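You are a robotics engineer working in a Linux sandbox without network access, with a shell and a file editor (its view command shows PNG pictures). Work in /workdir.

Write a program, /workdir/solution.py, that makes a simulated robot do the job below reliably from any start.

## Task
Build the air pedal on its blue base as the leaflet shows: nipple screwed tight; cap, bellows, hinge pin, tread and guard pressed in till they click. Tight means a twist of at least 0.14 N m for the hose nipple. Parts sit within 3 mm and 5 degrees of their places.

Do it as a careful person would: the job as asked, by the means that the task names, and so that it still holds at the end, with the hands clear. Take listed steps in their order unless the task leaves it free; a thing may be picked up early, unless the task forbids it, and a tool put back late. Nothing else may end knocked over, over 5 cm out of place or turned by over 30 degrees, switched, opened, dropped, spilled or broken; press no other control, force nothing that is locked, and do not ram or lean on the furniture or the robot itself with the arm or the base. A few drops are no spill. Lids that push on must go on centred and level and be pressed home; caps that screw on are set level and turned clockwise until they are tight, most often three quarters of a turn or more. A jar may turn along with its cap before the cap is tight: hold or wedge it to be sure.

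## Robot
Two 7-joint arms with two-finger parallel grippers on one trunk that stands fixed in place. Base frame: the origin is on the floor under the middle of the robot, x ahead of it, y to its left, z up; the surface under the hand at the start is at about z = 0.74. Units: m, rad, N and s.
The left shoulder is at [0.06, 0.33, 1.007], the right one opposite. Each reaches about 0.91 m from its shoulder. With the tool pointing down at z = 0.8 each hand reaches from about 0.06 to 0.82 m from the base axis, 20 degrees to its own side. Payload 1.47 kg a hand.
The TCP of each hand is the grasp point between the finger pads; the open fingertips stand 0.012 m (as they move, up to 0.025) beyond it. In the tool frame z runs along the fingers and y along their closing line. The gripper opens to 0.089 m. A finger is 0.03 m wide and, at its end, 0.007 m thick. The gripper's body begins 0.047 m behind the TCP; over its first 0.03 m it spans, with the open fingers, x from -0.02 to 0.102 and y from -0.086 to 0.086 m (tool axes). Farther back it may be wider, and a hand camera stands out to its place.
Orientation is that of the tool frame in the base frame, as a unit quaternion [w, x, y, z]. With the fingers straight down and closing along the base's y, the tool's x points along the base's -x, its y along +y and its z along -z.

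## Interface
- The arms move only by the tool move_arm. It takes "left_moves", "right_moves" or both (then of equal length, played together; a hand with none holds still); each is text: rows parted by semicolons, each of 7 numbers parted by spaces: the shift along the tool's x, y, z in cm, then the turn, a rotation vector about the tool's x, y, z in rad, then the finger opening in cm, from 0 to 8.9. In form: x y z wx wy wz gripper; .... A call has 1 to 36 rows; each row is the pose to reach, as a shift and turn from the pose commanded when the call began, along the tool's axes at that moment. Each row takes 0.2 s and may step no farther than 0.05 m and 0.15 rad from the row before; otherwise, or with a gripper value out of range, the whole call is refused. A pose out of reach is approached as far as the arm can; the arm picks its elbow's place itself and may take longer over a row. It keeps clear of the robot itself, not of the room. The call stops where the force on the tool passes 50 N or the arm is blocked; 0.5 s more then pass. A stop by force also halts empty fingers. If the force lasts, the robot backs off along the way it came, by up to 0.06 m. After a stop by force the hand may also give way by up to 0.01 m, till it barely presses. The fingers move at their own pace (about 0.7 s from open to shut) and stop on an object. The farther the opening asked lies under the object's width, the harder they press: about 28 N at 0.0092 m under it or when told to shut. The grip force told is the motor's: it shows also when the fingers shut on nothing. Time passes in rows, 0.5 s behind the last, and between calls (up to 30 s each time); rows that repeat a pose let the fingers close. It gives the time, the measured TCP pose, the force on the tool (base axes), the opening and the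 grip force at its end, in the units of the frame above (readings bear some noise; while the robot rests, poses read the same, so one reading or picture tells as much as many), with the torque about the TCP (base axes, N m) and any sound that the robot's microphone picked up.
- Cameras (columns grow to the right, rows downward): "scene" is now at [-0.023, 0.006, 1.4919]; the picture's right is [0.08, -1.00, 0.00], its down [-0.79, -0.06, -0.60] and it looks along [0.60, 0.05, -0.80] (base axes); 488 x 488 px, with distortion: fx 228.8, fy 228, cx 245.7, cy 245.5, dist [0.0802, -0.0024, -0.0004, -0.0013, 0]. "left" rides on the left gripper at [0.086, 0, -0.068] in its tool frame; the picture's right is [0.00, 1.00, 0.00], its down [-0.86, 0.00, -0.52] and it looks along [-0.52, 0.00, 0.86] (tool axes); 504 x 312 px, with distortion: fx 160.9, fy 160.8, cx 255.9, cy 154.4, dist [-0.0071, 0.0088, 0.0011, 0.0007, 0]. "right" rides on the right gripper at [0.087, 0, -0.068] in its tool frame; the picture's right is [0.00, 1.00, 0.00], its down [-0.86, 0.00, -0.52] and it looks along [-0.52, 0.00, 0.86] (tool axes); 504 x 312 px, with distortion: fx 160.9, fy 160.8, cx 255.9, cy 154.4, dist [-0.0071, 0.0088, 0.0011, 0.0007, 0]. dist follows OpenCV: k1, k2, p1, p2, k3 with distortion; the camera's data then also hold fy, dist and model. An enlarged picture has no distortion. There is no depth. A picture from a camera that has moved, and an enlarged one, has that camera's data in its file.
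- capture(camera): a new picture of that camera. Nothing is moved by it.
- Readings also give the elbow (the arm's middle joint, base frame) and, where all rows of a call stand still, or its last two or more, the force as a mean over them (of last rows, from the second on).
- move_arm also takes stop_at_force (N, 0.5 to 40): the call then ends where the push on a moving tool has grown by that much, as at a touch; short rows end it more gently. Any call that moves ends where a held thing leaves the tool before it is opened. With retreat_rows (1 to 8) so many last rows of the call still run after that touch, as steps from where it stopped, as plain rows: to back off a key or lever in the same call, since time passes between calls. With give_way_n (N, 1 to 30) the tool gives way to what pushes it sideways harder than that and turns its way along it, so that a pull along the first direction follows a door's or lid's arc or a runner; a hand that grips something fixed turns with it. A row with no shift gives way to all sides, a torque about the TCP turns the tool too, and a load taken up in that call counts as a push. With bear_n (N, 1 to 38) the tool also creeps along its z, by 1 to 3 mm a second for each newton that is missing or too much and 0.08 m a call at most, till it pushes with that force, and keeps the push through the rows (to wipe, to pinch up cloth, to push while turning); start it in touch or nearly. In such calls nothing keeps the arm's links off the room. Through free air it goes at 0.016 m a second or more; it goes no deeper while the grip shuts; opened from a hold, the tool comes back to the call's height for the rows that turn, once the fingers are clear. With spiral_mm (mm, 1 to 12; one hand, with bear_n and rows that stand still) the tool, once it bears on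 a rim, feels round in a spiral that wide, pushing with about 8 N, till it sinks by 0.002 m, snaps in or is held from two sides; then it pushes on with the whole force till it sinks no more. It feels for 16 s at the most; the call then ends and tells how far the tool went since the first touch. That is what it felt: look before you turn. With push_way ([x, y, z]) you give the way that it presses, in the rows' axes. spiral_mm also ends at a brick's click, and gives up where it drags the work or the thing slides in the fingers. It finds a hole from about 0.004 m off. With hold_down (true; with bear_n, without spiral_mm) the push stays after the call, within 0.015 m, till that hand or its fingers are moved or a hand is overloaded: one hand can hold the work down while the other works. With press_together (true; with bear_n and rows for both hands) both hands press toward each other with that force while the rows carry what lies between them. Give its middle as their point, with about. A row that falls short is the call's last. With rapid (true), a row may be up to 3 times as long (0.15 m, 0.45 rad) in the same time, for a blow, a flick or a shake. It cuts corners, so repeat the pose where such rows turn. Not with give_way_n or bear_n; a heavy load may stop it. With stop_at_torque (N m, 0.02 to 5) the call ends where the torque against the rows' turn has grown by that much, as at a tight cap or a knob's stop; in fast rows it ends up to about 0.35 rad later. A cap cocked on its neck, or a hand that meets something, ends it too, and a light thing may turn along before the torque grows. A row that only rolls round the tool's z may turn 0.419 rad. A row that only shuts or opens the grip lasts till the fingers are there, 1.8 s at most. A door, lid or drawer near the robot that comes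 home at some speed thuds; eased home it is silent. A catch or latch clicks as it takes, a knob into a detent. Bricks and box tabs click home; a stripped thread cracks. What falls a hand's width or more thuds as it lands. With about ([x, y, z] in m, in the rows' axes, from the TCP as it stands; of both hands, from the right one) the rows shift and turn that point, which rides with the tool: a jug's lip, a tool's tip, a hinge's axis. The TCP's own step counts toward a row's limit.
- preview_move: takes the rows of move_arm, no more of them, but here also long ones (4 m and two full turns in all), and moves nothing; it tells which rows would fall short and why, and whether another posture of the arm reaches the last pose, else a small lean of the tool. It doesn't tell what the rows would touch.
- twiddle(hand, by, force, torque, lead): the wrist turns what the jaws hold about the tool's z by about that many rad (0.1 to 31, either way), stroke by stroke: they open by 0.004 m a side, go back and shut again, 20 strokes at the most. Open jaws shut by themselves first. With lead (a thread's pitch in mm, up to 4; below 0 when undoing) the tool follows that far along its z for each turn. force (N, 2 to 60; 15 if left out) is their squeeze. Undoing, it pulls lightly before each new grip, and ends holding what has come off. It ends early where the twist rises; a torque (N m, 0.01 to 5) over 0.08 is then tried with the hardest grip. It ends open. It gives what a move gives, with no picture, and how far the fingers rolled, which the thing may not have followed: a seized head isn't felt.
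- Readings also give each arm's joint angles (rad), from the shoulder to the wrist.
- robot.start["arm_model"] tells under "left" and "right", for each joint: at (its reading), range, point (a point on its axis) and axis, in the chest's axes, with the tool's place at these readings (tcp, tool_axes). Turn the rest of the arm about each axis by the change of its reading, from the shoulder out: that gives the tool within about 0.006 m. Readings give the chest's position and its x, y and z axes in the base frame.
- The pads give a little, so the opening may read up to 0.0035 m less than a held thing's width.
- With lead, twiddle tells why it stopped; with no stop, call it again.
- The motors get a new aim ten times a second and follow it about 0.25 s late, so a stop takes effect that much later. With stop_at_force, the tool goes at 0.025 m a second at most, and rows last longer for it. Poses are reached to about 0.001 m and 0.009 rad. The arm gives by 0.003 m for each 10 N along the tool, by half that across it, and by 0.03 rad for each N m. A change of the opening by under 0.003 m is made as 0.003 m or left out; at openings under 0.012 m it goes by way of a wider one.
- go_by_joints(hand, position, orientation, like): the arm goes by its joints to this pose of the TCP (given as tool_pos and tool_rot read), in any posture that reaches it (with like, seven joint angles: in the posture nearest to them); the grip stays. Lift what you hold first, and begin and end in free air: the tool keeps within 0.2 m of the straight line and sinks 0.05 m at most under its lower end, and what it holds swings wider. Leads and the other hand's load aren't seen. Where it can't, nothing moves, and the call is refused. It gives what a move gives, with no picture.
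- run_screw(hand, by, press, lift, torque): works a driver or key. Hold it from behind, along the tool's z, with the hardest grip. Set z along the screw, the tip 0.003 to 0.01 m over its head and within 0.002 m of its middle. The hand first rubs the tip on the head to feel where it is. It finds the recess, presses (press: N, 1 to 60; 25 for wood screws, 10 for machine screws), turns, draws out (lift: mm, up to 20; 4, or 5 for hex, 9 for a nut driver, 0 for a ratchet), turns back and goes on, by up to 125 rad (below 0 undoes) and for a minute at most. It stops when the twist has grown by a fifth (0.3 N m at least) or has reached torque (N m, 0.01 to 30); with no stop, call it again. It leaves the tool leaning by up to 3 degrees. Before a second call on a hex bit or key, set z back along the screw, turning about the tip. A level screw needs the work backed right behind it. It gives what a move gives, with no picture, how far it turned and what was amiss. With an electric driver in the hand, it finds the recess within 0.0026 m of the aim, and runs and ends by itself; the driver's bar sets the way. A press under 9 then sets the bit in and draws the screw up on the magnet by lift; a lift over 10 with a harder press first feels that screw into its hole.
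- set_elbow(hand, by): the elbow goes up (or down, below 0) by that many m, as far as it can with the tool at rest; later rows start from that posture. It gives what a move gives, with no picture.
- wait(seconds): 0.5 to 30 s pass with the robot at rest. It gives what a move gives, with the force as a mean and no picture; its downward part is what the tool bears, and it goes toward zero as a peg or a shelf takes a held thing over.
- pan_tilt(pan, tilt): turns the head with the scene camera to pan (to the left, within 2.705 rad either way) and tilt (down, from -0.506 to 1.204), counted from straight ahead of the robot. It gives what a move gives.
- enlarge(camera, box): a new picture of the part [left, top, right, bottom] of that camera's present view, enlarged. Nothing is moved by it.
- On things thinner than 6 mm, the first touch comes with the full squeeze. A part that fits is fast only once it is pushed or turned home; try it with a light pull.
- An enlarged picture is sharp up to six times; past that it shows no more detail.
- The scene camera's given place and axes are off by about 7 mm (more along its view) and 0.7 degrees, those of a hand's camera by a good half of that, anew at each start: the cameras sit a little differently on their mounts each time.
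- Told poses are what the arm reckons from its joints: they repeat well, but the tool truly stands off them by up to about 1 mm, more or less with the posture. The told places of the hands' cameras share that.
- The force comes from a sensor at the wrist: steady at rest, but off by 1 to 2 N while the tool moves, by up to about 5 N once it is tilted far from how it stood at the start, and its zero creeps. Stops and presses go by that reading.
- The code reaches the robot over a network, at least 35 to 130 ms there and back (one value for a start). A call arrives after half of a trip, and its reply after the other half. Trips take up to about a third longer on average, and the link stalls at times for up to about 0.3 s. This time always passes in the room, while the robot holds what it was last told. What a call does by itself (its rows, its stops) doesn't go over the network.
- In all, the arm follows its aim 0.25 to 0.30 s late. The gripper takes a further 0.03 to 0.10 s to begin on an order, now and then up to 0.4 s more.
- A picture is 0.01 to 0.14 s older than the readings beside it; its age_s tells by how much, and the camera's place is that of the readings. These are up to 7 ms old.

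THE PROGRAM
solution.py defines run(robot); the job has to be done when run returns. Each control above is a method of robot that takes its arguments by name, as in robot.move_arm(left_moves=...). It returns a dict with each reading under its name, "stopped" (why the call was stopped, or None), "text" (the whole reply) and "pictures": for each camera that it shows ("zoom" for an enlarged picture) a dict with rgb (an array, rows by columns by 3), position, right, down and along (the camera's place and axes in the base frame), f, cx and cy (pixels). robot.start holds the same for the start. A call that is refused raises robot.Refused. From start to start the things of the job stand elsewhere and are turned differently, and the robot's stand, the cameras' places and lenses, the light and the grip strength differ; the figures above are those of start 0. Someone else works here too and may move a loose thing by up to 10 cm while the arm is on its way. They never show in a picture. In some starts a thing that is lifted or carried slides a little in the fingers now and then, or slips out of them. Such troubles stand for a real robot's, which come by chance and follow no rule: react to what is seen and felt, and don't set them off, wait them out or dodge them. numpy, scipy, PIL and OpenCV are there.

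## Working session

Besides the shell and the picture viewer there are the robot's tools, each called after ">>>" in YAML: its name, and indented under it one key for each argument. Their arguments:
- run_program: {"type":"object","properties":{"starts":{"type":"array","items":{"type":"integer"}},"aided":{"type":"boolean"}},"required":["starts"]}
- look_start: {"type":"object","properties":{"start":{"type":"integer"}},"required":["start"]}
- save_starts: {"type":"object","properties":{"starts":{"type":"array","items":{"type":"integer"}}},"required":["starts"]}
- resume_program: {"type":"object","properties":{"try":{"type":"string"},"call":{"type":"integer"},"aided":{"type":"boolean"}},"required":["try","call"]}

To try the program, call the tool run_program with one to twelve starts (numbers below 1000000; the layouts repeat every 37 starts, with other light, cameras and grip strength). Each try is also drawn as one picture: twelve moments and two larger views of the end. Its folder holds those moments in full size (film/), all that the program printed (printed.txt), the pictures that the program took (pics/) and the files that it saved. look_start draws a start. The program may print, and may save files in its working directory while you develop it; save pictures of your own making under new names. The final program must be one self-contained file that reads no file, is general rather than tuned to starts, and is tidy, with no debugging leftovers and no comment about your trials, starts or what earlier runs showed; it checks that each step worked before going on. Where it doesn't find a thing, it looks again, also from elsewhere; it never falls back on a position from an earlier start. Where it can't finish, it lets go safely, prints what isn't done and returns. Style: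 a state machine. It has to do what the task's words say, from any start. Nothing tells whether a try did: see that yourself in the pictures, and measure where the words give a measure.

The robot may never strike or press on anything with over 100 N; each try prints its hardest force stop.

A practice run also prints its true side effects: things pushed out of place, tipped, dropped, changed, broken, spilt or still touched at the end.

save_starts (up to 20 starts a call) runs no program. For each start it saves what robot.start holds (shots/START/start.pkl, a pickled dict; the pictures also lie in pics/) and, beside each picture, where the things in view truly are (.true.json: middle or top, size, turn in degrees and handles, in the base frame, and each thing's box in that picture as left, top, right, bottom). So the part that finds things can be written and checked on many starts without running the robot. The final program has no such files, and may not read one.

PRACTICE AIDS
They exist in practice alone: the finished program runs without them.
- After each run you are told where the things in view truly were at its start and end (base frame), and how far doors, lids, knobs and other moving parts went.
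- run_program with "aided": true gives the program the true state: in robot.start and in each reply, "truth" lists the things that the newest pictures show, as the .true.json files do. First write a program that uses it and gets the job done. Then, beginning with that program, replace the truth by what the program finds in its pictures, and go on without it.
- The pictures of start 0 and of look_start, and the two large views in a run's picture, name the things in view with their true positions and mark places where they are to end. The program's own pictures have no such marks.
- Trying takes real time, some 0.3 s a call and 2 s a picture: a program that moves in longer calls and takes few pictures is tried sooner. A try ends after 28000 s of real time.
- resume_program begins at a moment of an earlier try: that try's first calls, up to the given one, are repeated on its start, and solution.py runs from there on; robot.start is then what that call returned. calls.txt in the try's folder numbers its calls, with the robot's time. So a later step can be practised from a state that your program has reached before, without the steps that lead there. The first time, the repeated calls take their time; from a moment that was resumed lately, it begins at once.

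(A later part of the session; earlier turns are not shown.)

View /tmp/m.png

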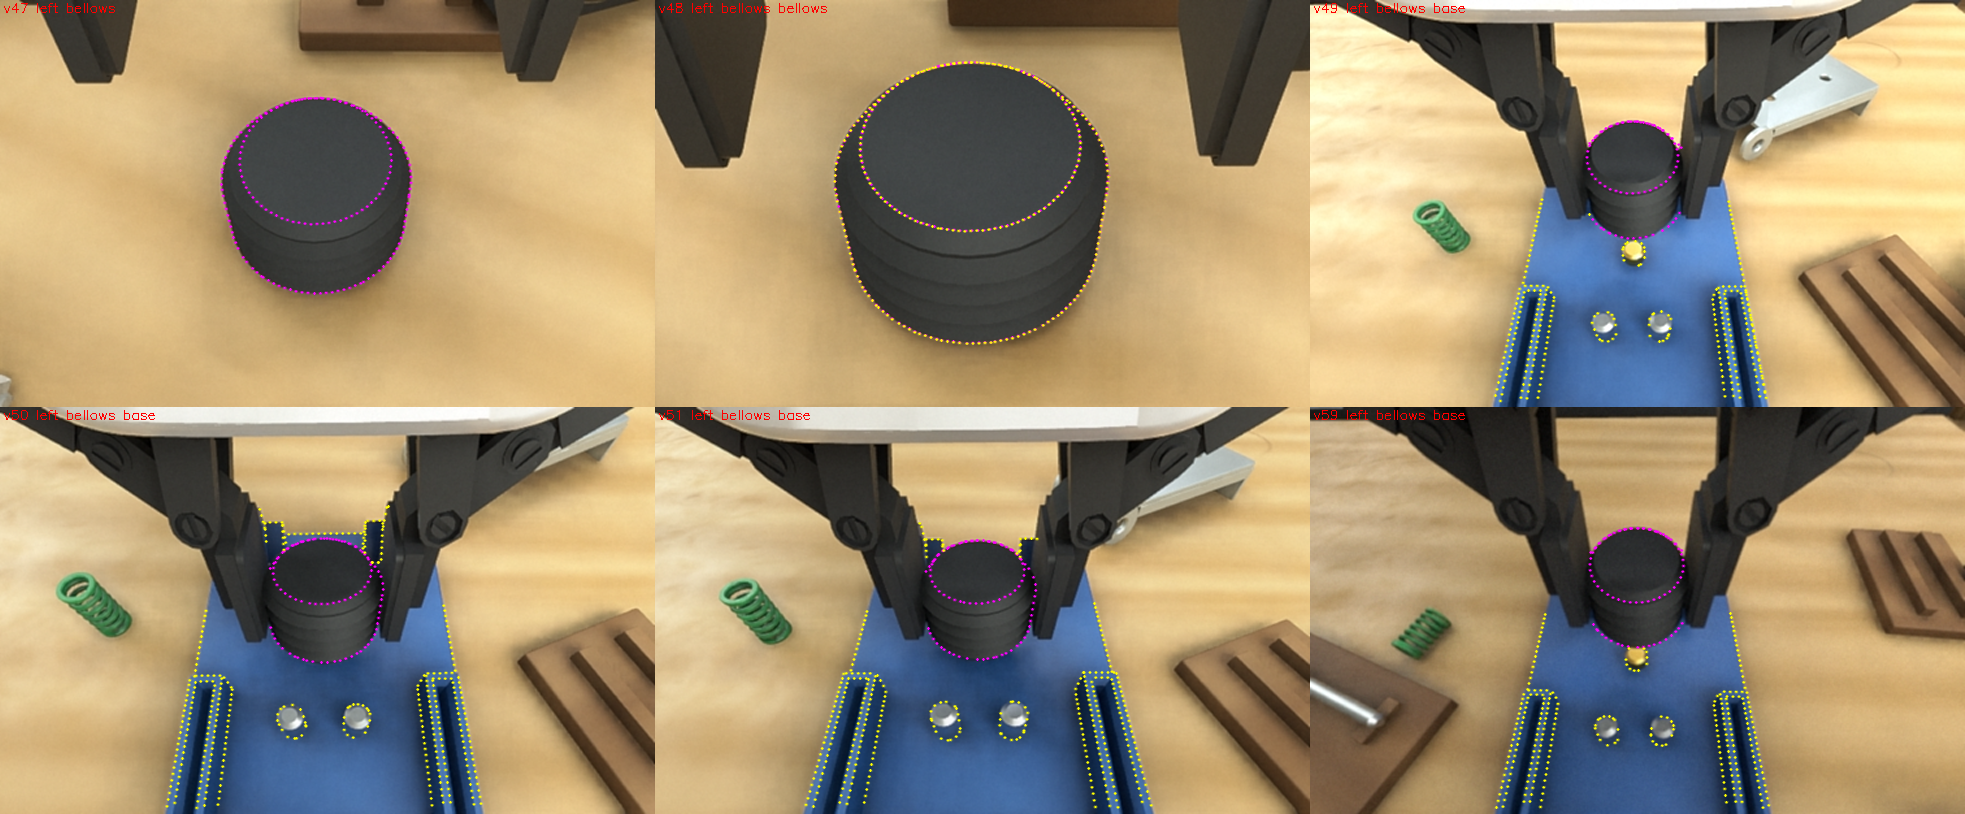

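```bash
cd /workdir; grep -h -B3 'refused the' runs/034_start{2,30,8}/log.txt | cut -c1-150 | head -30; echo; for s in 3 10; do awk '/^FASTEN step 0/{c++} c==1' runs/034_start$s/log.txt | grep -v twist | cut -c1-130 | head -24; echo; done; grep -h 'load v' runs/034_*/log.txt | grep -v bellows | awk '{s=$0; sub(/.*in tool \[/,"",s); gsub(/[][]/," ",s); split(s,q," "); if (q[1]^2+q[2]^2+q[3]^2>6 || q[5]^2>16) print}'
```

```text
      t: 217.8 r r1 p[658.8 -390.0 768.9] F[-0.1 0.2 0.2] M[0.02 0.04 -0.01] o14.8  
      t: 219.3 r r5 p[659.2 -390.4 818.1] F[-0.2 0.4 -0.1] M[0.01 0.00 -0.05] o14.8  
SEAT step 1 cap  [calls 90 views 35 real 522s] r tilt 51 yaw -167 cam^
      refused the right arm refused: it found no way there; nothing moved
--
      t: 220.3 l r1 p[330.1 469.9 979.9] F[-0.1 -0.3 -0.1] M[0.04 -0.01 0.00] o88.8  
      t: 221.1 r r1 p[659.3 -390.5 818.1] F[-0.4 0.2 -0.2] M[0.03 -0.02 -0.03] o14.8  
SURVEY step 1 cap  [calls 93 views 35 real 527s] r tilt 51 yaw -167 cam^
      refused the right arm refused: it found no way there; nothing moved
--
      t: 222.0 l r1 p[330.1 470.0 979.9] F[-0.1 -0.2 -0.1] M[0.03 -0.01 0.00] o88.8  
      t: 222.7 r r1 p[659.3 -390.5 818.1] F[-0.3 0.1 0.1] M[0.04 0.02 -0.02] o14.8  
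SURVEY step 1 cap  [calls 96 views 35 real 533s] r tilt 51 yaw -167 cam^
      refused the right arm refused: it found no way there; nothing moved
--
      t: 223.6 l r1 p[330.1 469.9 979.9] F[-0.1 -0.2 -0.2] M[0.03 -0.02 0.01] o88.8  
      t: 224.3 r r1 p[659.3 -390.5 818.1] F[-0.4 0.1 -0.2] M[0.04 -0.03 -0.02] o14.8  
SURVEY step 1 cap  [calls 99 views 35 real 537s] r tilt 51 yaw -167 cam^
      refused the right arm refused: it found no way there; nothing moved
--
      t: 225.2 l r1 p[330.1 469.9 979.9] F[0.0 -0.3 -0.1] M[0.04 0.00 0.01] o88.8  
      t: 225.9 r r1 p[659.3 -390.5 818.1] F[-0.2 0.2 -0.2] M[0.04 -0.02 -0.02] o14.8  
SURVEY step 1 cap  [calls 102 views 35 real 541s] r tilt 51 yaw -167 cam^
      refused the right arm refused: it found no way there; nothing moved
--
      t: 226.8 l r1 p[330.1 469.9 979.9] F[-0.1 -0.3 -0.3] M[0.04 -0.02 0.00] o88.8  
      t: 227.6 r r1 p[659.3 -390.5 818.1] F[-0.3 0.2 -0.1] M[0.03 -0.01 -0.03] o14.8  
SURVEY step 1 cap  [calls 105 views 35 real 545s] r tilt 51 yaw -167 cam^
      refused the right arm refused: it found no way there; nothing moved
--

FASTEN step 0 nipple  [calls 74 views 37 real 416s] l tilt 45 yaw -179 cam^
      t: 169.2 l r1 p[658.9 99.3 842.4] F[-0.2 0.0 -0.4] M[-0.01 -0.05 0.04] o35.5  
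      t: 170.7 l J p[680.3 63.2 862.6] F[0.0 -0.3 -0.3] M[0.03 0.00 0.04] o35.5  
      t: 172.4 l J p[719.6 92.9 842.7] F[-0.4 -0.2 0.0] M[0.00 -0.06 0.04] o35.5  
      t: 173.4 l r2 p[719.4 92.5 842.5] F[-0.4 -0.2 -0.4] M[0.02 -0.06 0.03] o35.5  
   base v37 left [0.80] at [643.9 100.5 740.0] -0.1 moved [-0.5 0.1 -0.0][-0.1 0.0 0.1]
      t: 176.6 l r12 p[724.1 102.5 793.3] F[-0.4 -0.2 -0.3] M[0.03 -0.06 0.02] o35.5  
      t: 178.4 l r5 p[724.0 102.4 793.4] F[-0.3 -0.2 -0.3] M[0.04 -0.05 0.03] o12.5  
!! SETBACK the fingers have missed the knurl
RECOVER step 0 nipple  [calls 80 views 38 real 433s] l tilt 11 yaw -120 cam^
      t: 179.2 l r1 p[724.0 102.3 793.4] F[-0.4 -0.2 -0.3] M[0.02 -0.05 0.03] o12.5  
      t: 180.9 l r5 p[719.1 94.9 832.4] F[-0.5 0.1 -0.4] M[-0.02 -0.07 0.02] o12.5  
      t: 181.7 r r1 p[330.1 -470.0 980.0] F[0.2 -0.2 0.0] M[0.02 0.02 -0.01] o52.6  
SURVEY step 0 nipple  [calls 83 views 38 real 437s] l tilt 11 yaw -120 cam^
      t: 184.5 l J p[556.9 328.6 1003.5] F[-0.1 0.0 -0.2] M[0.01 -0.02 0.02] o12.5  
      t: 187.4 l J p[330.2 469.8 979.4] F[-0.2 -0.1 -0.4] M[0.01 -0.02 0.00] o12.5  
   base v38 scene [0.76] at [644.3 101.4 740.0] 0.5 moved [0.3 0.9 -0.0][0.2 -0.0 0.6]
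CONFIRM step 0 nipple  [calls 85 views 40 real 448s] l tilt 0 yaw 89 camv
      t: 190.7 l J p[710.5 136.4 901.1] F[-0.4 0.1 -0.6] M[-0.01 -0.03 0.02] o12.5  
      t: 192.3 l r2 p[710.7 137.6 901.5] F[-0.2 -0.2 -0.6] M[0.03 -0.03 0.01] o88.5  
   base v40 left [0.76] at [644.0 100.7 740.2] -0.1 moved [-0.2 -0.8 0.2][0.1 0.1 -0.6]
   refine v40 confirm_state nipple 0.31 [0.0 -0.2 -0.0][-1.8 -0.4 0.0]

FASTEN step 0 nipple  [calls 63 views 35 real 348s] r tilt 44 yaw -156 cam^
      t: 144.7 r r1 p[715.8 -75.1 843.5] F[-0.1 -0.2 -0.2] M[0.04 0.00 0.02] o35.6  
      t: 146.8 r J p[762.9 -88.6 856.6] F[0.4 0.1 0.0] M[-0.01 0.06 0.03] o35.6  
      t: 148.0 r J p[766.5 -83.1 835.1] F[0.2 -0.3 -0.2] M[0.07 0.05 0.03] o35.6  
      t: 149.0 r r2 p[766.4 -83.1 834.7] F[0.3 0.1 0.1] M[-0.01 0.05 0.03] o35.6  
   base v35 right [0.72] at [693.4 -51.2 739.6] 0.1 moved [0.6 0.1 -0.0][-0.1 -0.0 0.0]
      t: 152.2 r r12 p[771.7 -53.8 794.1] F[0.4 0.1 0.1] M[-0.01 0.06 0.04] o35.6  
      t: 153.9 r r5 p[771.7 -54.0 794.1] F[0.4 0.2 0.2] M[-0.02 0.06 0.04] o12.4  
!! SETBACK the fingers have missed the knurl
RECOVER step 0 nipple  [calls 69 views 36 real 372s] r tilt 35 yaw -100 cam^
      t: 154.7 l r1 p[330.0 470.3 980.5] F[0.2 0.1 0.1] M[-0.02 0.03 -0.01] o88.8  
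      t: 155.5 r r1 p[771.7 -54.0 794.1] F[0.5 0.1 0.3] M[-0.01 0.07 0.04] o12.4  
      t: 157.2 r r5 p[767.4 -76.5 825.5] F[0.1 -0.3 -0.4] M[0.07 0.03 0.03] o12.4  
SURVEY step 0 nipple  [calls 72 views 36 real 378s] r tilt 35 yaw -100 cam^
      t: 159.9 r J p[330.0 -470.4 979.5] F[0.1 -0.3 0.1] M[0.05 0.01 0.00] o12.4  
   base v36 scene [0.80] at [693.2 -50.2 740.0] 0.1 moved [-0.2 1.0 0.4][0.1 0.0 -0.0]
   seek v38 scene tread 0.46 at [383.4 352.2 746.4] moved [17.1 -0.0 0.1][-0.0 -0.0 0.1]
   seek v39 scene tread 0.38 at [340.2 352.2 746.3] moved [23.9 0.1 -0.0][0.0 -0.0 -0.0]
   seek v40 scene tread 0.46 at [265.2 -444.6 746.3] moved [-1.0 -13.9 0.0][0.0 -0.1 1.4]
CONFIRM step 0 nipple  [calls 73 views 41 real 396s] r tilt 0 yaw -90 camv
      t: 165.9 r J p[757.5 -97.0 898.0] F[0.2 -0.1 -0.1] M[0.02 0.03 0.01] o12.4  
      t: 168.2 r r2 p[757.5 -95.3 898.2] F[0.1 -0.2 -0.2] M[0.04 0.00 0.01] o88.4  
   base v41 right [0.80] at [692.9 -50.8 740.3] 0.2 moved [-0.3 -0.5 0.3][-0.1 0.0 0.0]
   refine v41 confirm_state nipple 0.35 [-1.0 0.5 -1.1][-0.8 -1.6 0.0]

   load v32 nipple 0.52/0.81 in tool [-8.2 0.3 8.8][-0.0 11.1 0.1]
   load v31 nipple 0.55/0.74 in tool [-5.0 0.5 7.2][-0.1 14.3 0.0]
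   load v32 nipple 0.73/0.73 in tool [-2.2 -0.4 1.7][0.0 -1.9 -0.0]
   load v33 nipple 0.61/0.77 in tool [-3.8 -0.5 4.2][0.1 -0.6 0.1]
   load v34 nipple 0.60/0.84 in tool [-3.8 -0.6 4.9][0.0 11.9 0.0]
   load v50 nipple 0.58/0.81 in tool [-1.4 0.0 1.0][-0.1 30.0 0.1]
   load v27 nipple 0.55/0.68 in tool [-4.9 -0.1 6.8][0.0 13.8 -0.0]
   load v28 nipple 0.75/0.75 in tool [-2.0 0.5 1.7][0.0 -1.8 0.0]
   load v30 nipple 0.55/0.78 in tool [-5.0 0.2 6.3][-0.1 12.7 -0.1]
   load v31 nipple 0.74/0.74 in tool [-2.1 0.0 1.6][-0.0 -2.3 -0.0]
   load v31 nipple 0.57/0.76 in tool [-4.8 0.1 6.4][0.0 13.5 -0.0]
   load v32 nipple 0.75/0.75 in tool [-2.2 0.0 1.6][0.0 -1.6 0.0]
   load v91 tread 0.70/0.70 in tool [0.9 2.2 1.5][-0.0 1.0 0.1]
```

```bash
cd /workdir; grep 'load v.* nipple' runs/034_*/log.txt | cut -c10-100; grep -h 'plan nipple' runs/034_*/log.txt | uniq -c | cut -c1-110;  awk '/^TAKE step 0/{c++} c>=1' runs/034_start3/log.txt | grep -v '^     ' | cut -c1-120 | head -40
```

```text
start1/log.txt:   load v26 nipple 0.73/0.73 in tool [-1.0 0.6 0.5][-0.0 1.6 0.0]
start1/log.txt:   load v27 nipple 0.77/0.77 in tool [-0.2 -0.6 0.7][0.0 0.5 -0.0]
start10/log.txt:   load v28 nipple 0.84/0.84 in tool [0.7 0.5 -0.0][0.1 -0.0 -0.2]
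start10/log.txt:   load v31 nipple 0.67/0.67 in tool [-0.5 -1.7 -0.1][0.0 0.8 0.0]
start10/log.txt:   load v32 nipple 0.52/0.81 in tool [-8.2 0.3 8.8][-0.0 11.1 0.1]
start10/log.txt:   load v33 nipple 0.86/0.86 in tool [0.2 -0.2 0.5][0.0 -0.2 0.0]
start10/log.txt:   load v89 nipple 0.71/0.71 in tool [-0.8 -0.1 0.7][0.0 0.4 -0.0]
start10/log.txt:   load v90 nipple 0.71/0.71 in tool [-0.5 0.1 0.9][-0.1 -0.8 0.1]
start12/log.txt:   load v71 nipple 0.85/0.85 in tool [0.8 0.4 -0.5][-0.3 -0.0 -0.1]
start2/log.txt:   load v26 nipple 0.68/0.68 in tool [-1.0 0.6 0.5][-0.1 1.2 0.1]
start2/log.txt:   load v27 nipple 0.75/0.75 in tool [-0.4 -0.2 0.4][0.0 -0.0 -0.0]
start21/log.txt:   load v31 nipple 0.55/0.74 in tool [-5.0 0.5 7.2][-0.1 14.3 0.0]
start21/log.txt:   load v32 nipple 0.73/0.73 in tool [-2.2 -0.4 1.7][0.0 -1.9 -0.0]
start3/log.txt:   load v30 nipple 0.87/0.87 in tool [-0.2 0.3 0.6][0.0 0.0 -0.1]
start3/log.txt:   load v33 nipple 0.61/0.77 in tool [-3.8 -0.5 4.2][0.1 -0.6 0.1]
start3/log.txt:   load v34 nipple 0.60/0.84 in tool [-3.8 -0.6 4.9][0.0 11.9 0.0]
start3/log.txt:   load v35 nipple 0.85/0.85 in tool [0.4 0.1 -0.2][0.0 -0.1 0.0]
start3/log.txt:   load v50 nipple 0.58/0.81 in tool [-1.4 0.0 1.0][-0.1 30.0 0.1]
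start3/log.txt:   load v51 nipple 0.82/0.82 in tool [0.4 -0.7 -0.7][-0.1 0.9 0.5]
start3/log.txt:   load v54 nipple 0.77/0.77 in tool [-0.9 1.0 0.4][0.0 0.3 -0.0]
start3/log.txt:   load v55 nipple 0.79/0.79 in tool [0.2 0.0 0.9][0.1 0.3 -0.1]
start30/log.txt:   load v26 nipple 0.66/0.66 in tool [0.0 1.1 0.6][-0.1 0.6 -0.1]
start30/log.txt:   load v27 nipple 0.55/0.68 in tool [-4.9 -0.1 6.8][0.0 13.8 -0.0]
start30/log.txt:   load v28 nipple 0.75/0.75 in tool [-2.0 0.5 1.7][0.0 -1.8 0.0]
start30/log.txt:   load v29 nipple 0.82/0.82 in tool [-1.2 -0.2 0.9][0.1 -0.6 0.1]
start36/log.txt:   load v26 nipple 0.78/0.78 in tool [0.4 -0.2 1.5][-0.1 -1.2 0.3]
start36/log.txt:   load v29 nipple 0.74/0.74 in tool [0.5 -0.6 0.2][0.0 1.5 0.1]
start36/log.txt:   load v30 nipple 0.55/0.78 in tool [-5.0 0.2 6.3][-0.1 12.7 -0.1]
start36/log.txt:   load v31 nipple 0.74/0.74 in tool [-2.1 0.0 1.6][-0.0 -2.3 -0.0]
start36/log.txt:   load v32 nipple 0.81/0.81 in tool [-1.0 0.1 0.9][0.0 -0.3 0.0]
start5/log.txt:   load v30 nipple 0.74/0.74 in tool [-1.2 0.1 -0.2][-0.1 0.6 -0.1]
start5/log.txt:   load v31 nipple 0.57/0.76 in tool [-4.8 0.1 6.4][0.0 13.5 -0.0]
start5/log.txt:   load v32 nipple 0.75/0.75 in tool [-2.2 0.0 1.6][0.0 -1.6 0.0]
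start5/log.txt:   load v33 nipple 0.85/0.85 in tool [-0.8 -0.2 0.7][0.0 -0.5 0.0]
start8/log.txt:   load v26 nipple 0.77/0.77 in tool [0.3 0.7 1.0][-0.0 1.1 0.0]
start8/log.txt:   load v27 nipple 0.73/0.73 in tool [0.2 0.1 0.2][0.1 -1.4 -0.1]
      1    plan nipple left cost 0.88 w 24 skew 0 tilt 46 yaw 103 cam^ 
      1    plan nipple right cost 1.56 w 35 skew 0 tilt 8 yaw 168 cam^ stopover [441.5 -240.0 752.2]
      1    plan nipple right cost 0.75 w 24 skew 0 tilt 34 yaw 180 camv 
      1    plan nipple left cost 0.77 w 24 skew 0 tilt 45 yaw -135 cam^ 
      1    plan nipple left cost 0.78 w 24 skew 0 tilt 46 yaw -135 cam^ 
      1    plan nipple left cost 0.77 w 24 skew 0 tilt 46 yaw -135 cam^ 
      1    plan nipple left cost 0.77 w 24 skew 0 tilt 45 yaw -135 cam^ 
      1    plan nipple left cost 0.77 w 24 skew 0 tilt 46 yaw -135 cam^ 
      1    plan nipple right cost 1.72 w 24 skew 0 tilt 25 yaw -30 camv stopover [424.2 -217.4 752.2]
      1    plan nipple right cost 1.73 w 24 skew 0 tilt 24 yaw -40 camv stopover [424.2 -217.4 752.2]
      1    plan nipple right cost 1.75 w 24 skew 0 tilt 25 yaw -42 camv stopover [424.2 -217.4 752.2]
      1    plan nipple right cost 1.76 w 24 skew 0 tilt 24 yaw -42 camv stopover [424.2 -217.4 752.2]
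      1    plan nipple right cost 1.76 w 24 skew 0 tilt 23 yaw -42 camv stopover [424.2 -217.4 752.2]
      1    plan nipple right cost 1.83 w 24 skew 0 tilt 24 yaw -46 camv stopover [424.2 -217.4 752.2]
      1    plan nipple right cost 1.84 w 24 skew 0 tilt 25 yaw -47 camv stopover [424.2 -217.4 752.2]
      1    plan nipple right cost 1.90 w 24 skew 0 tilt 27 yaw -56 camv stopover [424.2 -217.4 752.2]
      1    plan nipple right cost 1.87 w 24 skew 0 tilt 24 yaw -48 camv stopover [424.2 -217.4 752.2]
      1    plan nipple right cost 1.64 w 35 skew 0 tilt 18 yaw -146 cam^ stopover [424.2 -217.4 752.2]
      1    plan nipple left cost 0.75 w 24 skew 0 tilt 52 yaw 119 cam^ 
      1    plan nipple left cost 0.75 w 24 skew 0 tilt 52 yaw 115 cam^ 
      1    plan nipple right cost 1.81 w 24 skew 0 tilt 25 yaw 50 camv stopover [475.7 -217.4 752.2]
      1    plan nipple right cost 1.80 w 24 skew 0 tilt 25 yaw 43 camv stopover [475.7 -217.4 752.2]
      1    plan nipple right cost 1.82 w 24 skew 0 tilt 26 yaw 49 camv stopover [475.7 -217.4 752.2]
      1    plan nipple right cost 1.85 w 24 skew 0 tilt 26 yaw 52 camv stopover [475.7 -217.4 752.2]
      1    plan nipple right cost 1.84 w 24 skew 0 tilt 23 yaw 47 camv stopover [475.7 -217.4 752.2]
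      1    plan nipple right cost 1.89 w 24 skew 0 tilt 26 yaw 47 camv stopover [475.7 -217.4 752.2]
      1    plan nipple right cost 1.91 w 24 skew 0 tilt 26 yaw 46 camv stopover [475.7 -217.4 752.2]
      1    plan nipple right cost 1.90 w 24 skew 0 tilt 27 yaw 43 camv stopover [475.7 -217.4 752.2]
      1    plan nipple right cost 1.92 w 24 skew 0 tilt 27 yaw 44 camv stopover [475.7 -217.4 752.2]
      1    plan nipple right cost 1.93 w 24 skew 0 tilt 23 yaw 46 camv stopover [475.7 -217.4 752.2]
      1    plan nipple right cost 1.93 w 24 skew 0 tilt 28 yaw 42 camv stopover [475.7 -217.4 752.2]
      1    plan nipple right cost 0.77 w 24 skew 0 tilt 51 yaw -171 cam^ 
      1    plan nipple right cost 0.76 w 24 skew 0 tilt 33 yaw 168 camv 
      1    plan nipple right cost 0.76 w 24 skew 0 tilt 34 yaw 136 camv 
      1    plan nipple right cost 1.58 w 35 skew 0 tilt 36 yaw 176 cam^ stopover [471.5 210.0 752.2]
      1    plan nipple left cost 1.57 w 35 skew 0 tilt 36 yaw -173 cam^ stopover [471.5 210.0 752.2]
      1    plan nipple left cost 0.75 w 24 skew 0 tilt 34 yaw 180 camv 
      1    plan nipple left cost 0.82 w 24 skew 0 tilt 45 yaw 166 cam^ 
      1    plan nipple left cost 0.76 w 24 skew 0 tilt 52 yaw 119 cam^ 
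      1    plan nipple right cost 0.75 w 24 skew 0 tilt 33 yaw 149 camv 
      1    plan nipple right cost 1.65 w 35 skew 0 tilt 3 yaw -59 camv stopover [472.6 175.7 752.2]
      1    plan nipple left cost 1.04 w 24 skew 0 tilt 46 yaw 39 cam^ 
      2    plan nipple left cost 1.73 w 35 skew 0 tilt 5 yaw 164 camv stopover [472.6 175.7 752.2]
      1    plan nipple left cost 1.72 w 35 skew 0 tilt 5 yaw 164 camv stopover [472.6 175.7 752.2]
      3    plan nipple left cost 1.73 w 35 skew 0 tilt 5 yaw 163 camv stopover [472.6 175.7 752.2]
      1    plan nipple left cost 1.74 w 35 skew 0 tilt 5 yaw 163 camv stopover [472.6 175.7 752.2]
      1    plan nipple left cost 1.74 w 35 skew 0 tilt 5 yaw 162 camv stopover [472.6 175.7 752.2]
      1    plan nipple left cost 1.73 w 35 skew 0 tilt 5 yaw 163 camv stopover [472.6 175.7 752.2]
      1    plan nipple right cost 1.82 w 24 skew 0 tilt 25 yaw 152 cam^ stopover [475.7 322.6 752.2]
      1    plan nipple left cost 0.76 w 24 skew 0 tilt 34 yaw -120 camv 
      1    plan nipple right cost 0.82 w 24 skew 0 tilt 33 yaw 36 camv 
      1    plan nipple right cost 0.86 w 24 skew 0 tilt 34 yaw 26 camv 
      1    plan nipple right cost 0.79 w 24 skew 0 tilt 46 yaw -151 cam^ 
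TAKE step 0 nipple  [calls 18 views 24 real 202s] r tilt 0 yaw -90 camv
   plan nipple right cost 1.58 w 35 skew 0 tilt 36 yaw 176 cam^ stopover [471.5 210.0 752.2]
   seek v24 right nipple 0.00 
!! SETBACK the nipple is not where it was
RECOVER step 0 nipple  [calls 22 views 25 real 231s] r tilt 36 yaw 176 cam^
SURVEY step 0 nipple  [calls 24 views 25 real 233s] r tilt 36 yaw 176 cam^
   base v25 scene [0.76] at [644.3 101.4 740.0] 0.5 moved [-0.0 -0.0 0.0][0.0 0.0 0.0]
   seek v27 scene nipple 0.83 at [757.9 -51.5 752.2] moved [0.3 -1.2 0.0][-0.0 -0.0 -8.6]
TAKE step 0 nipple  [calls 26 views 28 real 257s] r tilt 0 yaw -89 camv
   plan nipple left cost 1.57 w 35 skew 0 tilt 36 yaw -173 cam^ stopover [471.5 210.0 752.2]
   seek v28 left nipple 0.98 at [756.0 -52.8 752.5] moved [-2.0 -1.3 0.3][-0.0 0.0 1.4]
   refine v29 take_state nipple 0.71 [-0.1 0.1 0.1][0.0 0.0 0.1]
   refine v29 take_state nipple 0.73 [-0.1 0.1 0.4][-0.0 -0.0 0.1]
PUT_DOWN step 0 nipple  [calls 35 views 30 real 299s] l tilt 36 yaw -171 cam^
   load v30 nipple 0.87/0.87 in tool [-0.2 0.3 0.6][0.0 0.0 -0.1]
   push depth 15.0 limit 2 -> went 5.1 side [0.2 0.0 0.0] force 4.6 clicks 0
TAKE step 0 nipple  [calls 45 views 31 real 324s] l tilt 8 yaw -89 camv
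   plan nipple left cost 0.75 w 24 skew 0 tilt 34 yaw 180 camv 
   seek v31 left nipple 0.74 at [479.9 208.2 752.1] moved [-0.1 -1.8 -0.1][-0.0 0.1 -1.4]
   refine v32 take_state nipple 0.76 [-0.0 0.2 -0.0][0.0 0.0 0.2]
   refine v32 take_state nipple 0.78 [-0.1 0.2 -0.0][0.0 0.1 0.4]
SEAT step 0 nipple  [calls 53 views 33 real 354s] l tilt 33 yaw 179 camv
   load v33 nipple 0.61/0.77 in tool [-3.8 -0.5 4.2][0.1 -0.6 0.1]
   base v33 left [0.50 0.06 0.03 0.25] at [644.8 99.6 740.0] 0.3 moved [0.5 -1.8 0.1][-0.1 0.0 -0.2]
   load v34 nipple 0.60/0.84 in tool [-3.8 -0.6 4.9][0.0 11.9 0.0]
   base v34 left [0.61] at [644.2 100.6 740.0] -0.1 moved [-0.6 1.0 -0.0][0.0 0.0 -0.4]
   load v35 nipple 0.85/0.85 in tool [0.4 0.1 -0.2][0.0 -0.1 0.0]
   base v35 left [0.60] at [644.2 100.7 739.9] -0.3 moved [0.0 0.1 -0.1][-0.0 0.0 -0.2]
   push depth 15.0 limit 4 -> went 15.3 side [0.2 0.4 0.0] force -0.1 clicks 0
   short -1.0 off [0.3 0.4 -0.0][0.0 -0.2 0.0]
CONFIRM step 0 nipple  [calls 74 views 36 real 415s] l tilt 45 yaw -179 cam^
   base v36 left [0.88] at [644.5 100.5 740.0] -0.1 moved [0.3 -0.2 0.1][0.0 -0.0 0.2]
   refine v36 confirm_state nipple 0.34 [-0.6 0.3 -0.6][-0.6 -0.3 0.0]
FASTEN step 0 nipple  [calls 74 views 37 real 416s] l tilt 45 yaw -179 cam^
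   base v37 left [0.80] at [643.9 100.5 740.0] -0.1 moved [-0.5 0.1 -0.0][-0.1 0.0 0.1]
!! SETBACK the fingers have missed the knurl
RECOVER step 0 nipple  [calls 80 views 38 real 433s] l tilt 11 yaw -120 cam^
SURVEY step 0 nipple  [calls 83 views 38 real 437s] l tilt 11 yaw -120 cam^
   base v38 scene [0.76] at [644.3 101.4 740.0] 0.5 moved [0.3 0.9 -0.0][0.2 -0.0 0.6]
CONFIRM step 0 nipple  [calls 85 views 40 real 448s] l tilt 0 yaw 89 camv
```

```bash
cd /workdir; grep -h -A8 'load v31 nipple' runs/034_start5/log.txt | grep -v '^     ' | head -3;  awk '/^SEAT step 0/{c++} c>=1' runs/034_start5/log.txt | grep -v '^     ' | cut -c1-120 | head -18; python3 dev/ov.py 34_3 4 0.98 24 32-36 34_5:30-33 34_33:26-27
```

```text
   load v31 nipple 0.57/0.76 in tool [-4.8 0.1 6.4][0.0 13.5 -0.0]
   base v31 right [0.70] at [593.9 -51.4 739.6] 0.6 moved [-0.3 0.1 -0.2][-0.0 0.0 -0.1]
   load v32 nipple 0.75/0.75 in tool [-2.2 0.0 1.6][0.0 -1.6 0.0]
SEAT step 0 nipple  [calls 37 views 30 real 276s] r tilt 34 yaw 24 camv
   load v30 nipple 0.74/0.74 in tool [-1.2 0.1 -0.2][-0.1 0.6 -0.1]
   base v30 right [0.73] at [594.2 -51.5 739.8] 0.7 moved [1.1 -1.9 -0.1][0.1 0.0 0.1]
   load v31 nipple 0.57/0.76 in tool [-4.8 0.1 6.4][0.0 13.5 -0.0]
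   base v31 right [0.70] at [593.9 -51.4 739.6] 0.6 moved [-0.3 0.1 -0.2][-0.0 0.0 -0.1]
   load v32 nipple 0.75/0.75 in tool [-2.2 0.0 1.6][0.0 -1.6 0.0]
   base v32 right [0.81] at [593.8 -51.4 739.5] 0.7 moved [-0.2 -0.0 -0.1][-0.0 -0.0 0.1]
   load v33 nipple 0.85/0.85 in tool [-0.8 -0.2 0.7][0.0 -0.5 0.0]
   base v33 right [0.82] at [593.7 -51.3 739.6] 0.7 moved [-0.1 0.1 0.0][-0.0 0.0 0.0]
   push depth 15.0 limit 4 -> went 15.4 side [0.7 0.1 0.0] force -0.5 clicks 0
   short -1.9 off [0.8 0.1 -0.0][0.3 0.0 -0.0]
CONFIRM step 0 nipple  [calls 57 views 34 real 327s] r tilt 43 yaw -156 cam^
   base v34 right [0.77] at [593.8 -51.0 739.6] 0.5 moved [0.1 0.3 0.0][0.1 -0.1 -0.1]
   refine v34 confirm_state nipple 0.36 [-0.2 0.5 0.2][-0.5 0.6 -0.0]
FASTEN step 0 nipple  [calls 57 views 35 real 329s] r tilt 43 yaw -156 cam^
   base v35 right [0.84] at [593.2 -51.1 739.9] 0.7 moved [-0.6 -0.2 0.3][0.1 0.0 0.1]
CONFIRM step 0 nipple  [calls 112 views 36 real 622s] r tilt 0 yaw 175 camv
   base v36 right [0.78] at [592.0 -51.5 739.8] 0.2 moved [-1.2 -0.3 -0.1][0.0 0.1 -0.5]
```

View /tmp/m.png

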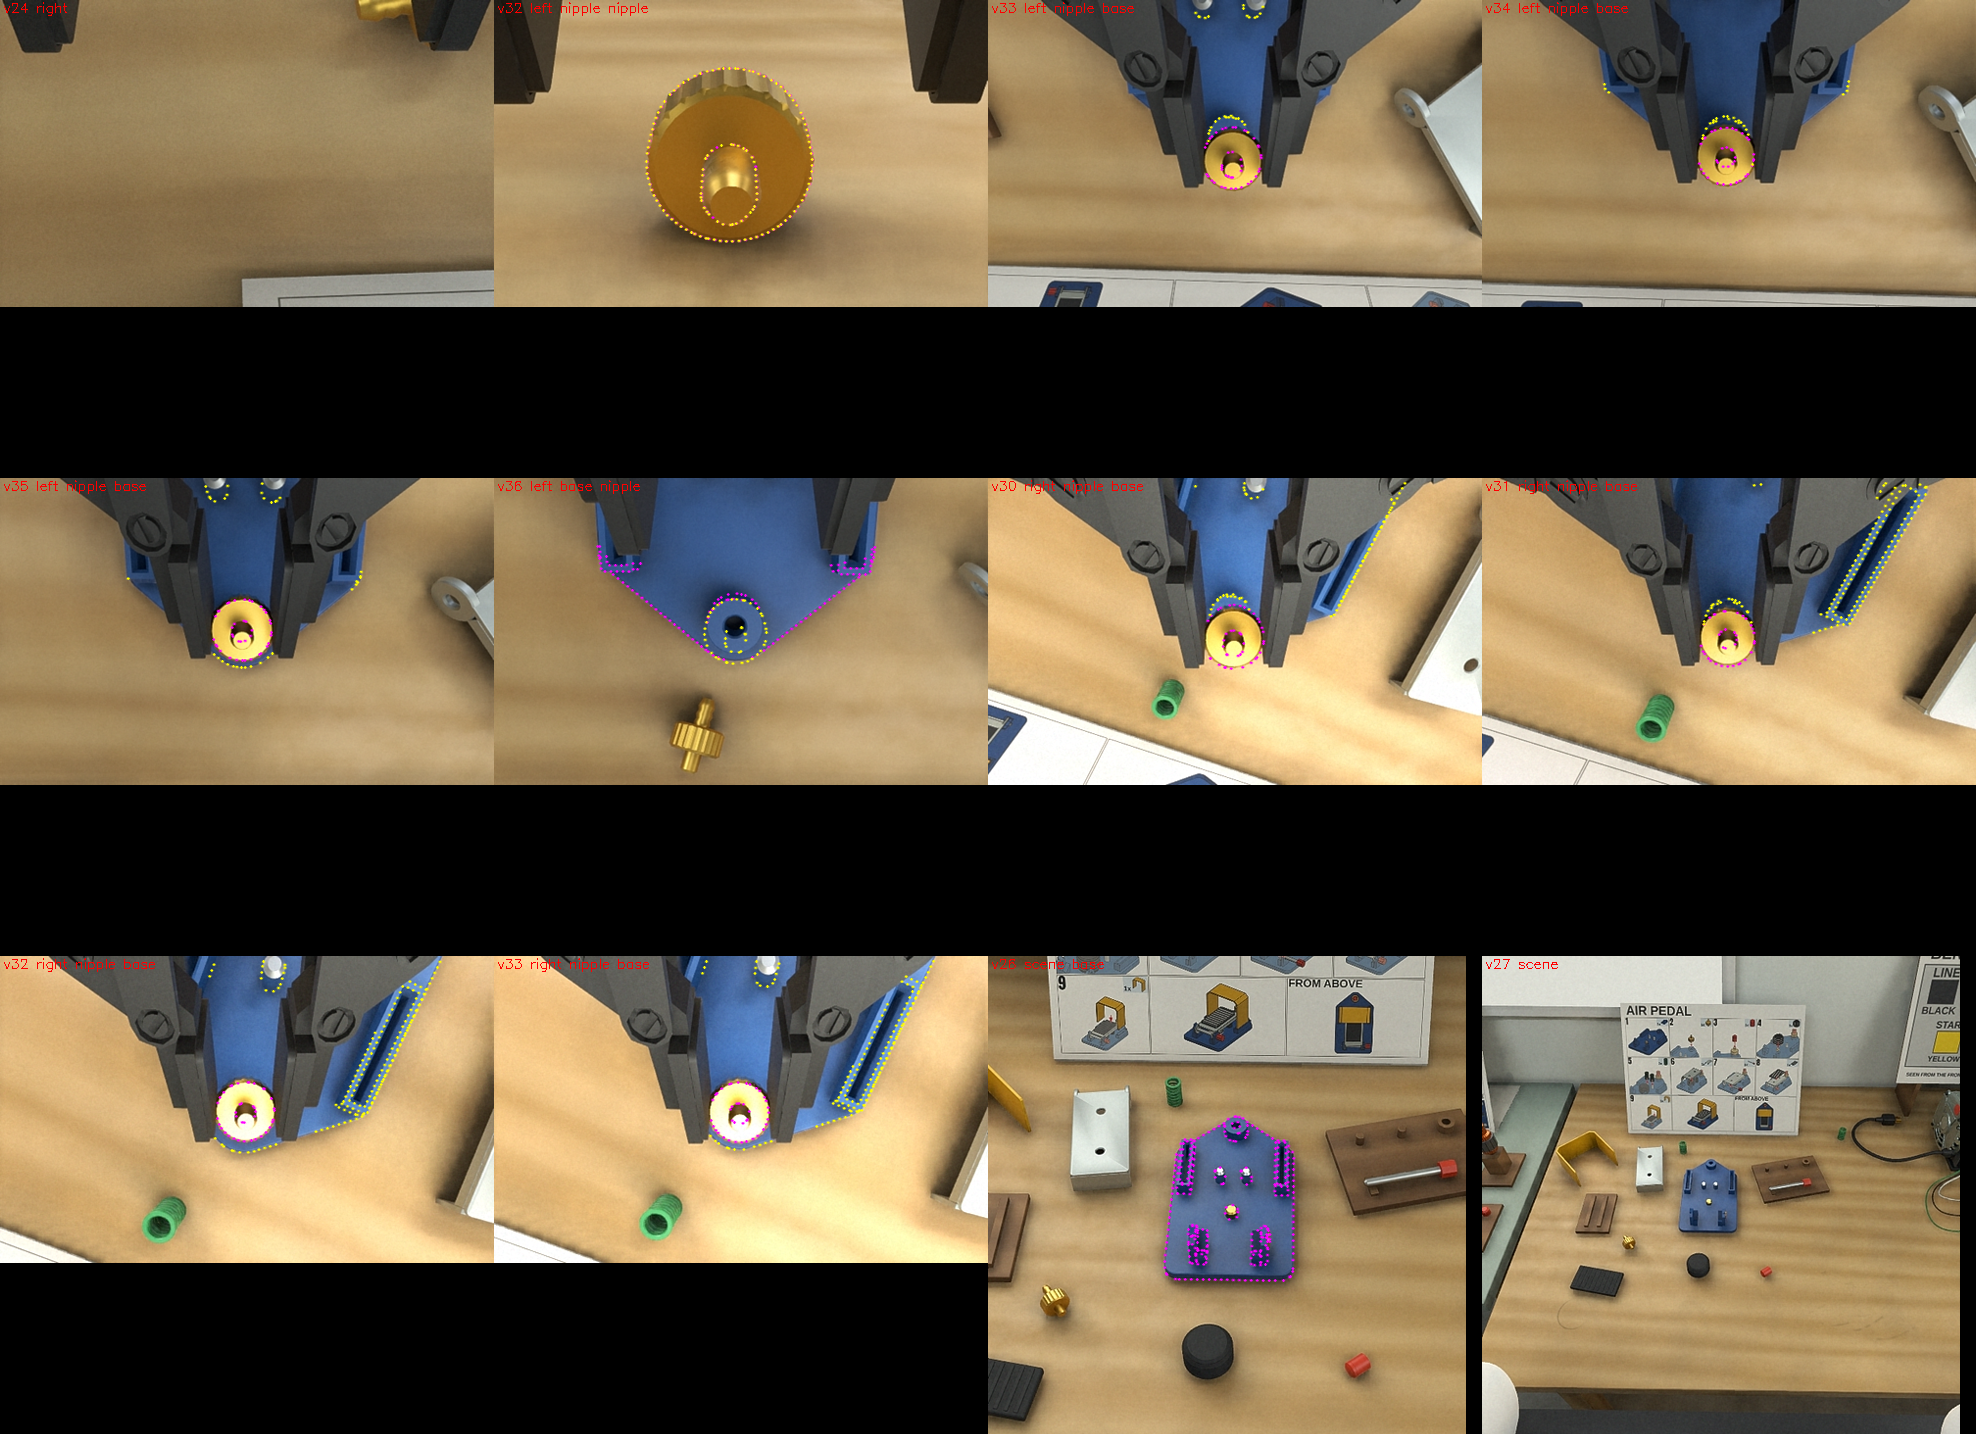

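```bash
cd /workdir; awk '/^TAKE step 0/{c++} c==1' runs/034_start16/log.txt | cut -c1-130 | sed -n 2,16p; awk '/^TAKE step 0/{c++} c==1' runs/034_start33/log.txt | cut -c1-170 | sed -n 2,17p;  awk '/^TAKE step 7/{c++} c==1' runs/034_start21/log.txt | cut -c1-130 | sed -n 2,16p; grep -m4 'seek.*\(left\|right\) nipple' runs/034_start33/log.txt;  grep -m2 'take_state tread' runs/034_start21/log.txt
```

```text
   plan nipple right cost 1.81 w 24 skew 0 tilt 25 yaw 50 camv stopover [475.7 -217.4 752.2]
      t: 70.6 r r1 p[330.1 -469.9 979.7] F[0.3 0.2 0.5] M[-0.02 0.05 0.00] o42.0  
      t: 73.8 r J p[569.2 -357.1 996.7] F[0.8 0.4 0.0] M[-0.04 0.09 -0.01] o42.0  
      t: 76.7 r J p[766.5 -189.3 837.7] F[0.2 0.2 0.4] M[-0.02 0.02 -0.02] o42.0  
      t: 77.7 r r2 p[766.6 -189.3 837.7] F[-0.1 0.4 0.3] M[-0.04 -0.03 -0.04] o42.0  
   seek v24 right nipple 0.93 at [773.4 -179.1 752.5] moved [-1.1 0.6 0.3][-0.0 0.0 -0.7]
      t: 81.0 r r6 p[774.8 -176.9 806.4] F[0.0 0.5 0.4] M[-0.07 -0.02 -0.05] o42.0  
   refine v25 take_state nipple 0.65 [-0.2 -0.4 -0.0][-0.1 0.1 0.7]
   refine v25 take_state nipple 0.67 [-0.1 -0.3 -0.1][-0.0 0.0 0.9]
      t: 82.1 r r1 p[776.0 -176.5 803.3] F[-0.3 0.3 0.9] M[-0.03 -0.04 -0.05] o42.0  
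      t: 84.8 r r10 p[782.2 -168.0 778.7] F[0.4 0.5 0.7] M[-0.08 0.05 -0.03] o42.0  
      t: 86.0 r r1 p[783.2 -167.8 778.8] F[0.1 0.6 0.5] M[-0.02 -0.03 -0.04] o12.0  
      t: 87.0 r r1 p[783.1 -167.9 778.7] F[-0.1 0.2 0.2] M[-0.02 -0.03 -0.04] o30.0  
      t: 89.0 r r7 p[765.5 -188.7 837.5] F[0.3 0.4 0.5] M[-0.05 0.03 -0.03] o30.0  
!! SETBACK the fingers have missed the nipple
   plan nipple right cost 1.65 w 35 skew 0 tilt 3 yaw -59 camv stopover [472.6 175.7 752.2]
      t: 78.6 r r1 p[330.1 -470.3 980.3] F[0.1 0.3 0.1] M[-0.05 0.02 -0.01] o52.7  
      t: 81.8 r J p[676.3 -145.7 844.8] F[0.0 0.3 0.2] M[-0.05 0.00 -0.01] o52.7  
      t: 83.8 r r2 p[676.2 -144.7 843.8] F[0.1 0.6 0.3] M[-0.09 0.01 0.00] o52.7  
   seek v24 right nipple 0.93 at [679.7 -141.8 761.8] moved [-0.5 0.8 1.2][-1.9 2.8 5.1]
      t: 87.1 r r6 p[679.3 -141.9 810.1] F[0.1 0.0 0.0] M[0.00 0.01 0.00] o52.7  
   refine v25 take_state nipple 0.73 [0.1 0.1 -0.2][-0.0 0.0 -0.1]
   refine v25 take_state nipple 0.72 [0.1 0.0 -0.2][-0.0 0.0 -0.1]
      t: 88.3 r r1 p[680.4 -140.7 806.5] F[0.0 0.1 0.0] M[-0.01 -0.01 0.00] o52.7  
      t: 91.1 r r10 p[679.7 -142.0 779.1] F[0.3 0.3 0.1] M[-0.05 0.04 0.01] o52.7  
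      t: 92.4 r r1 p[679.7 -142.0 779.3] F[0.2 0.2 0.3] M[-0.04 0.05 0.00] o34.7  
      t: 94.1 r r5 p[680.4 -142.2 829.2] F[-0.2 0.1 -0.7] M[-0.01 -0.02 0.00] o34.7  
PUT_DOWN step 0 nipple  [calls 26 views 26 real 237s] r tilt 0 yaw -54 camv
      t: 96.8 r J p[616.1 -14.0 856.2] F[-0.1 0.3 -0.4] M[-0.04 -0.02 0.01] o34.7  
      t: 99.4 r J p[538.4 105.6 842.1] F[0.2 0.3 -0.5] M[-0.05 0.02 0.00] o34.7  
      t: 101.4 r J p[484.4 176.0 820.8] F[0.1 -0.3 0.3] M[0.03 -0.01 -0.01] o22.9 STOP stopped (right hand): the held thing left the tool; the commanded pose is now the m
   plan tread left cost 2.84 w 48 skew -33 tilt 27 yaw -168 cam^ stopover [420.0 -270.0 740.0]
      t: 1543.1 l r1 p[329.9 470.5 980.1] F[-0.4 -0.3 -0.1] M[0.03 -0.06 -0.02] o88.8  
      t: 1545.9 l J p[619.4 316.2 993.1] F[-0.8 -0.4 0.0] M[0.05 -0.12 -0.02] o88.8  
      t: 1547.2 l J p[673.8 262.7 986.0] F[-0.6 -0.4 0.0] M[0.05 -0.09 -0.01] o88.8  
      t: 1549.3 l J p[795.6 77.8 827.0] F[-1.7 -0.6 0.2] M[0.07 -0.22 0.02] o88.8  
      t: 1550.3 l r2 p[795.1 77.7 827.2] F[-1.3 -0.6 0.3] M[0.07 -0.15 0.01] o88.8  
   seek v119 left tread 1.21 at [800.9 65.3 745.7] moved [-2.3 1.7 -0.5][0.0 -0.0 -0.2]
      t: 1553.2 l r6 p[808.8 82.9 796.1] F[-1.3 -0.6 0.3] M[0.08 -0.16 0.02] o88.8  
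   refine v120 take_state tread 0.97 [-0.2 -0.3 -0.5][0.0 -0.0 0.0]
   refine v120 take_state tread 0.94 [-0.2 -0.2 -0.4][-0.0 -0.0 0.0]
      t: 1554.3 l r1 p[810.8 82.8 792.3] F[-1.2 -0.6 0.4] M[0.07 -0.14 0.01] o88.8  
      t: 1557.2 l r10 p[822.9 85.1 768.4] F[-1.3 -0.7 0.4] M[0.08 -0.15 0.01] o88.8  
      t: 1558.4 l r1 p[823.1 85.0 769.6] F[-1.4 0.0 1.9] M[0.08 -0.18 0.01] o55.6  
      t: 1559.5 l r1 p[823.2 85.2 768.5] F[-1.5 -0.7 0.3] M[0.09 -0.19 0.01] o73.2  
      t: 1561.5 l r7 p[793.3 78.4 826.5] F[-1.2 -0.4 0.0] M[0.05 -0.16 0.00] o73.2  
   seek v24 right nipple 0.93 at [679.7 -141.8 761.8] moved [-0.5 0.8 1.2][-1.9 2.8 5.1]
   seek v29 left nipple 0.98 at [463.8 204.9 752.4] moved [1.5 -0.6 0.2][-0.0 0.0 -3.9]
   seek v34 left nipple 0.45 at [586.8 195.7 752.2] moved [-2.4 -0.5 0.1][0.0 0.0 57.9]
   seek v38 left nipple 0.46 at [587.1 195.6 752.3] moved [-2.1 -0.5 0.1][0.0 0.0 57.8]
   refine v80 take_state treadle 0.76 [0.1 -0.2 0.2][-0.0 0.1 0.0]
   refine v80 take_state treadle 0.76 [0.1 -0.1 0.2][-0.0 0.1 0.0]
```

```bash
cd /workdir; python3 dev/ov.py 34_16 4 0.98 24-25 34_12:24 34_21:119-120 34_33:29 34_33:34; python3 - <<'E'
import cv2,numpy as np
im=cv2.imread('/tmp/m.png'); print(im.shape)
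E
grep -m6 -A3 'seek v29' runs/034_start33/log.txt | head; awk '/^TAKE step 0/{c++} c==2' runs/034_start33/log.txt | cut -c1-170 | sed -n 8,22p
```

```text
(614, 1976, 3)
   seek v29 left nipple 0.98 at [463.8 204.9 752.4] moved [1.5 -0.6 0.2][-0.0 0.0 -3.9]
      t: 122.5 l r6 p[494.9 228.2 791.3] F[-0.1 -0.1 -0.2] M[0.01 0.07 0.00] o41.8  
   refine v30 take_state nipple 0.77 [-0.1 0.2 0.2][-0.0 0.1 0.1]
   refine v30 take_state nipple 0.76 [-0.1 0.1 0.1][-0.0 0.1 0.0]
   refine v30 take_state nipple 0.77 [-0.1 0.2 0.2][-0.0 0.1 0.1]
   refine v30 take_state nipple 0.76 [-0.1 0.1 0.1][-0.0 0.1 0.0]
      t: 124.6 l r1 p[493.9 225.1 788.2] F[0.0 -0.2 -0.1] M[0.02 0.07 -0.02] o41.8  
      t: 127.3 l r10 p[477.9 215.4 770.7] F[0.1 0.1 -0.2] M[-0.01 0.10 0.00] o41.8  
      t: 128.8 l r1 p[478.0 215.5 770.8] F[0.1 0.0 -0.2] M[-0.03 0.10 0.01] o23.6  
      t: 130.5 l r5 p[477.4 215.7 820.7] F[0.2 -0.1 -0.7] M[0.01 0.10 -0.03] o23.6  
SEAT step 0 nipple  [calls 41 views 31 real 312s] l tilt 45 yaw 35 cam^
      t: 133.0 l J p[598.7 133.7 850.4] F[0.1 -0.3 -0.4] M[0.01 -0.01 0.01] o12.1 STOP stopped (left hand): the held thing left the tool; the commanded pose is now the me
!! SETBACK the left arm was stopped: stopped (left hand): the held thing left the tool; the commanded pose is now the measured one
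RECOVER step 0 nipple  [calls 42 views 31 real 315s] l tilt 26 yaw 42 camv
      t: 133.9 l r1 p[599.2 134.7 850.8] F[0.0 -0.2 -0.3] M[0.02 -0.03 -0.02] o12.4  
      t: 135.1 r r1 p[330.4 -469.8 979.9] F[0.2 0.0 0.1] M[-0.01 0.03 -0.01] o22.9  
SURVEY step 0 nipple  [calls 44 views 31 real 319s] l tilt 26 yaw 42 camv
      t: 137.4 l J p[330.2 469.6 980.0] F[0.1 -0.2 -0.1] M[0.04 0.03 -0.01] o12.4  
   base v31 scene [0.78] at [593.4 49.9 740.0] 0.0 moved [0.0 0.0 -0.0][0.0 -0.0 0.0]
```

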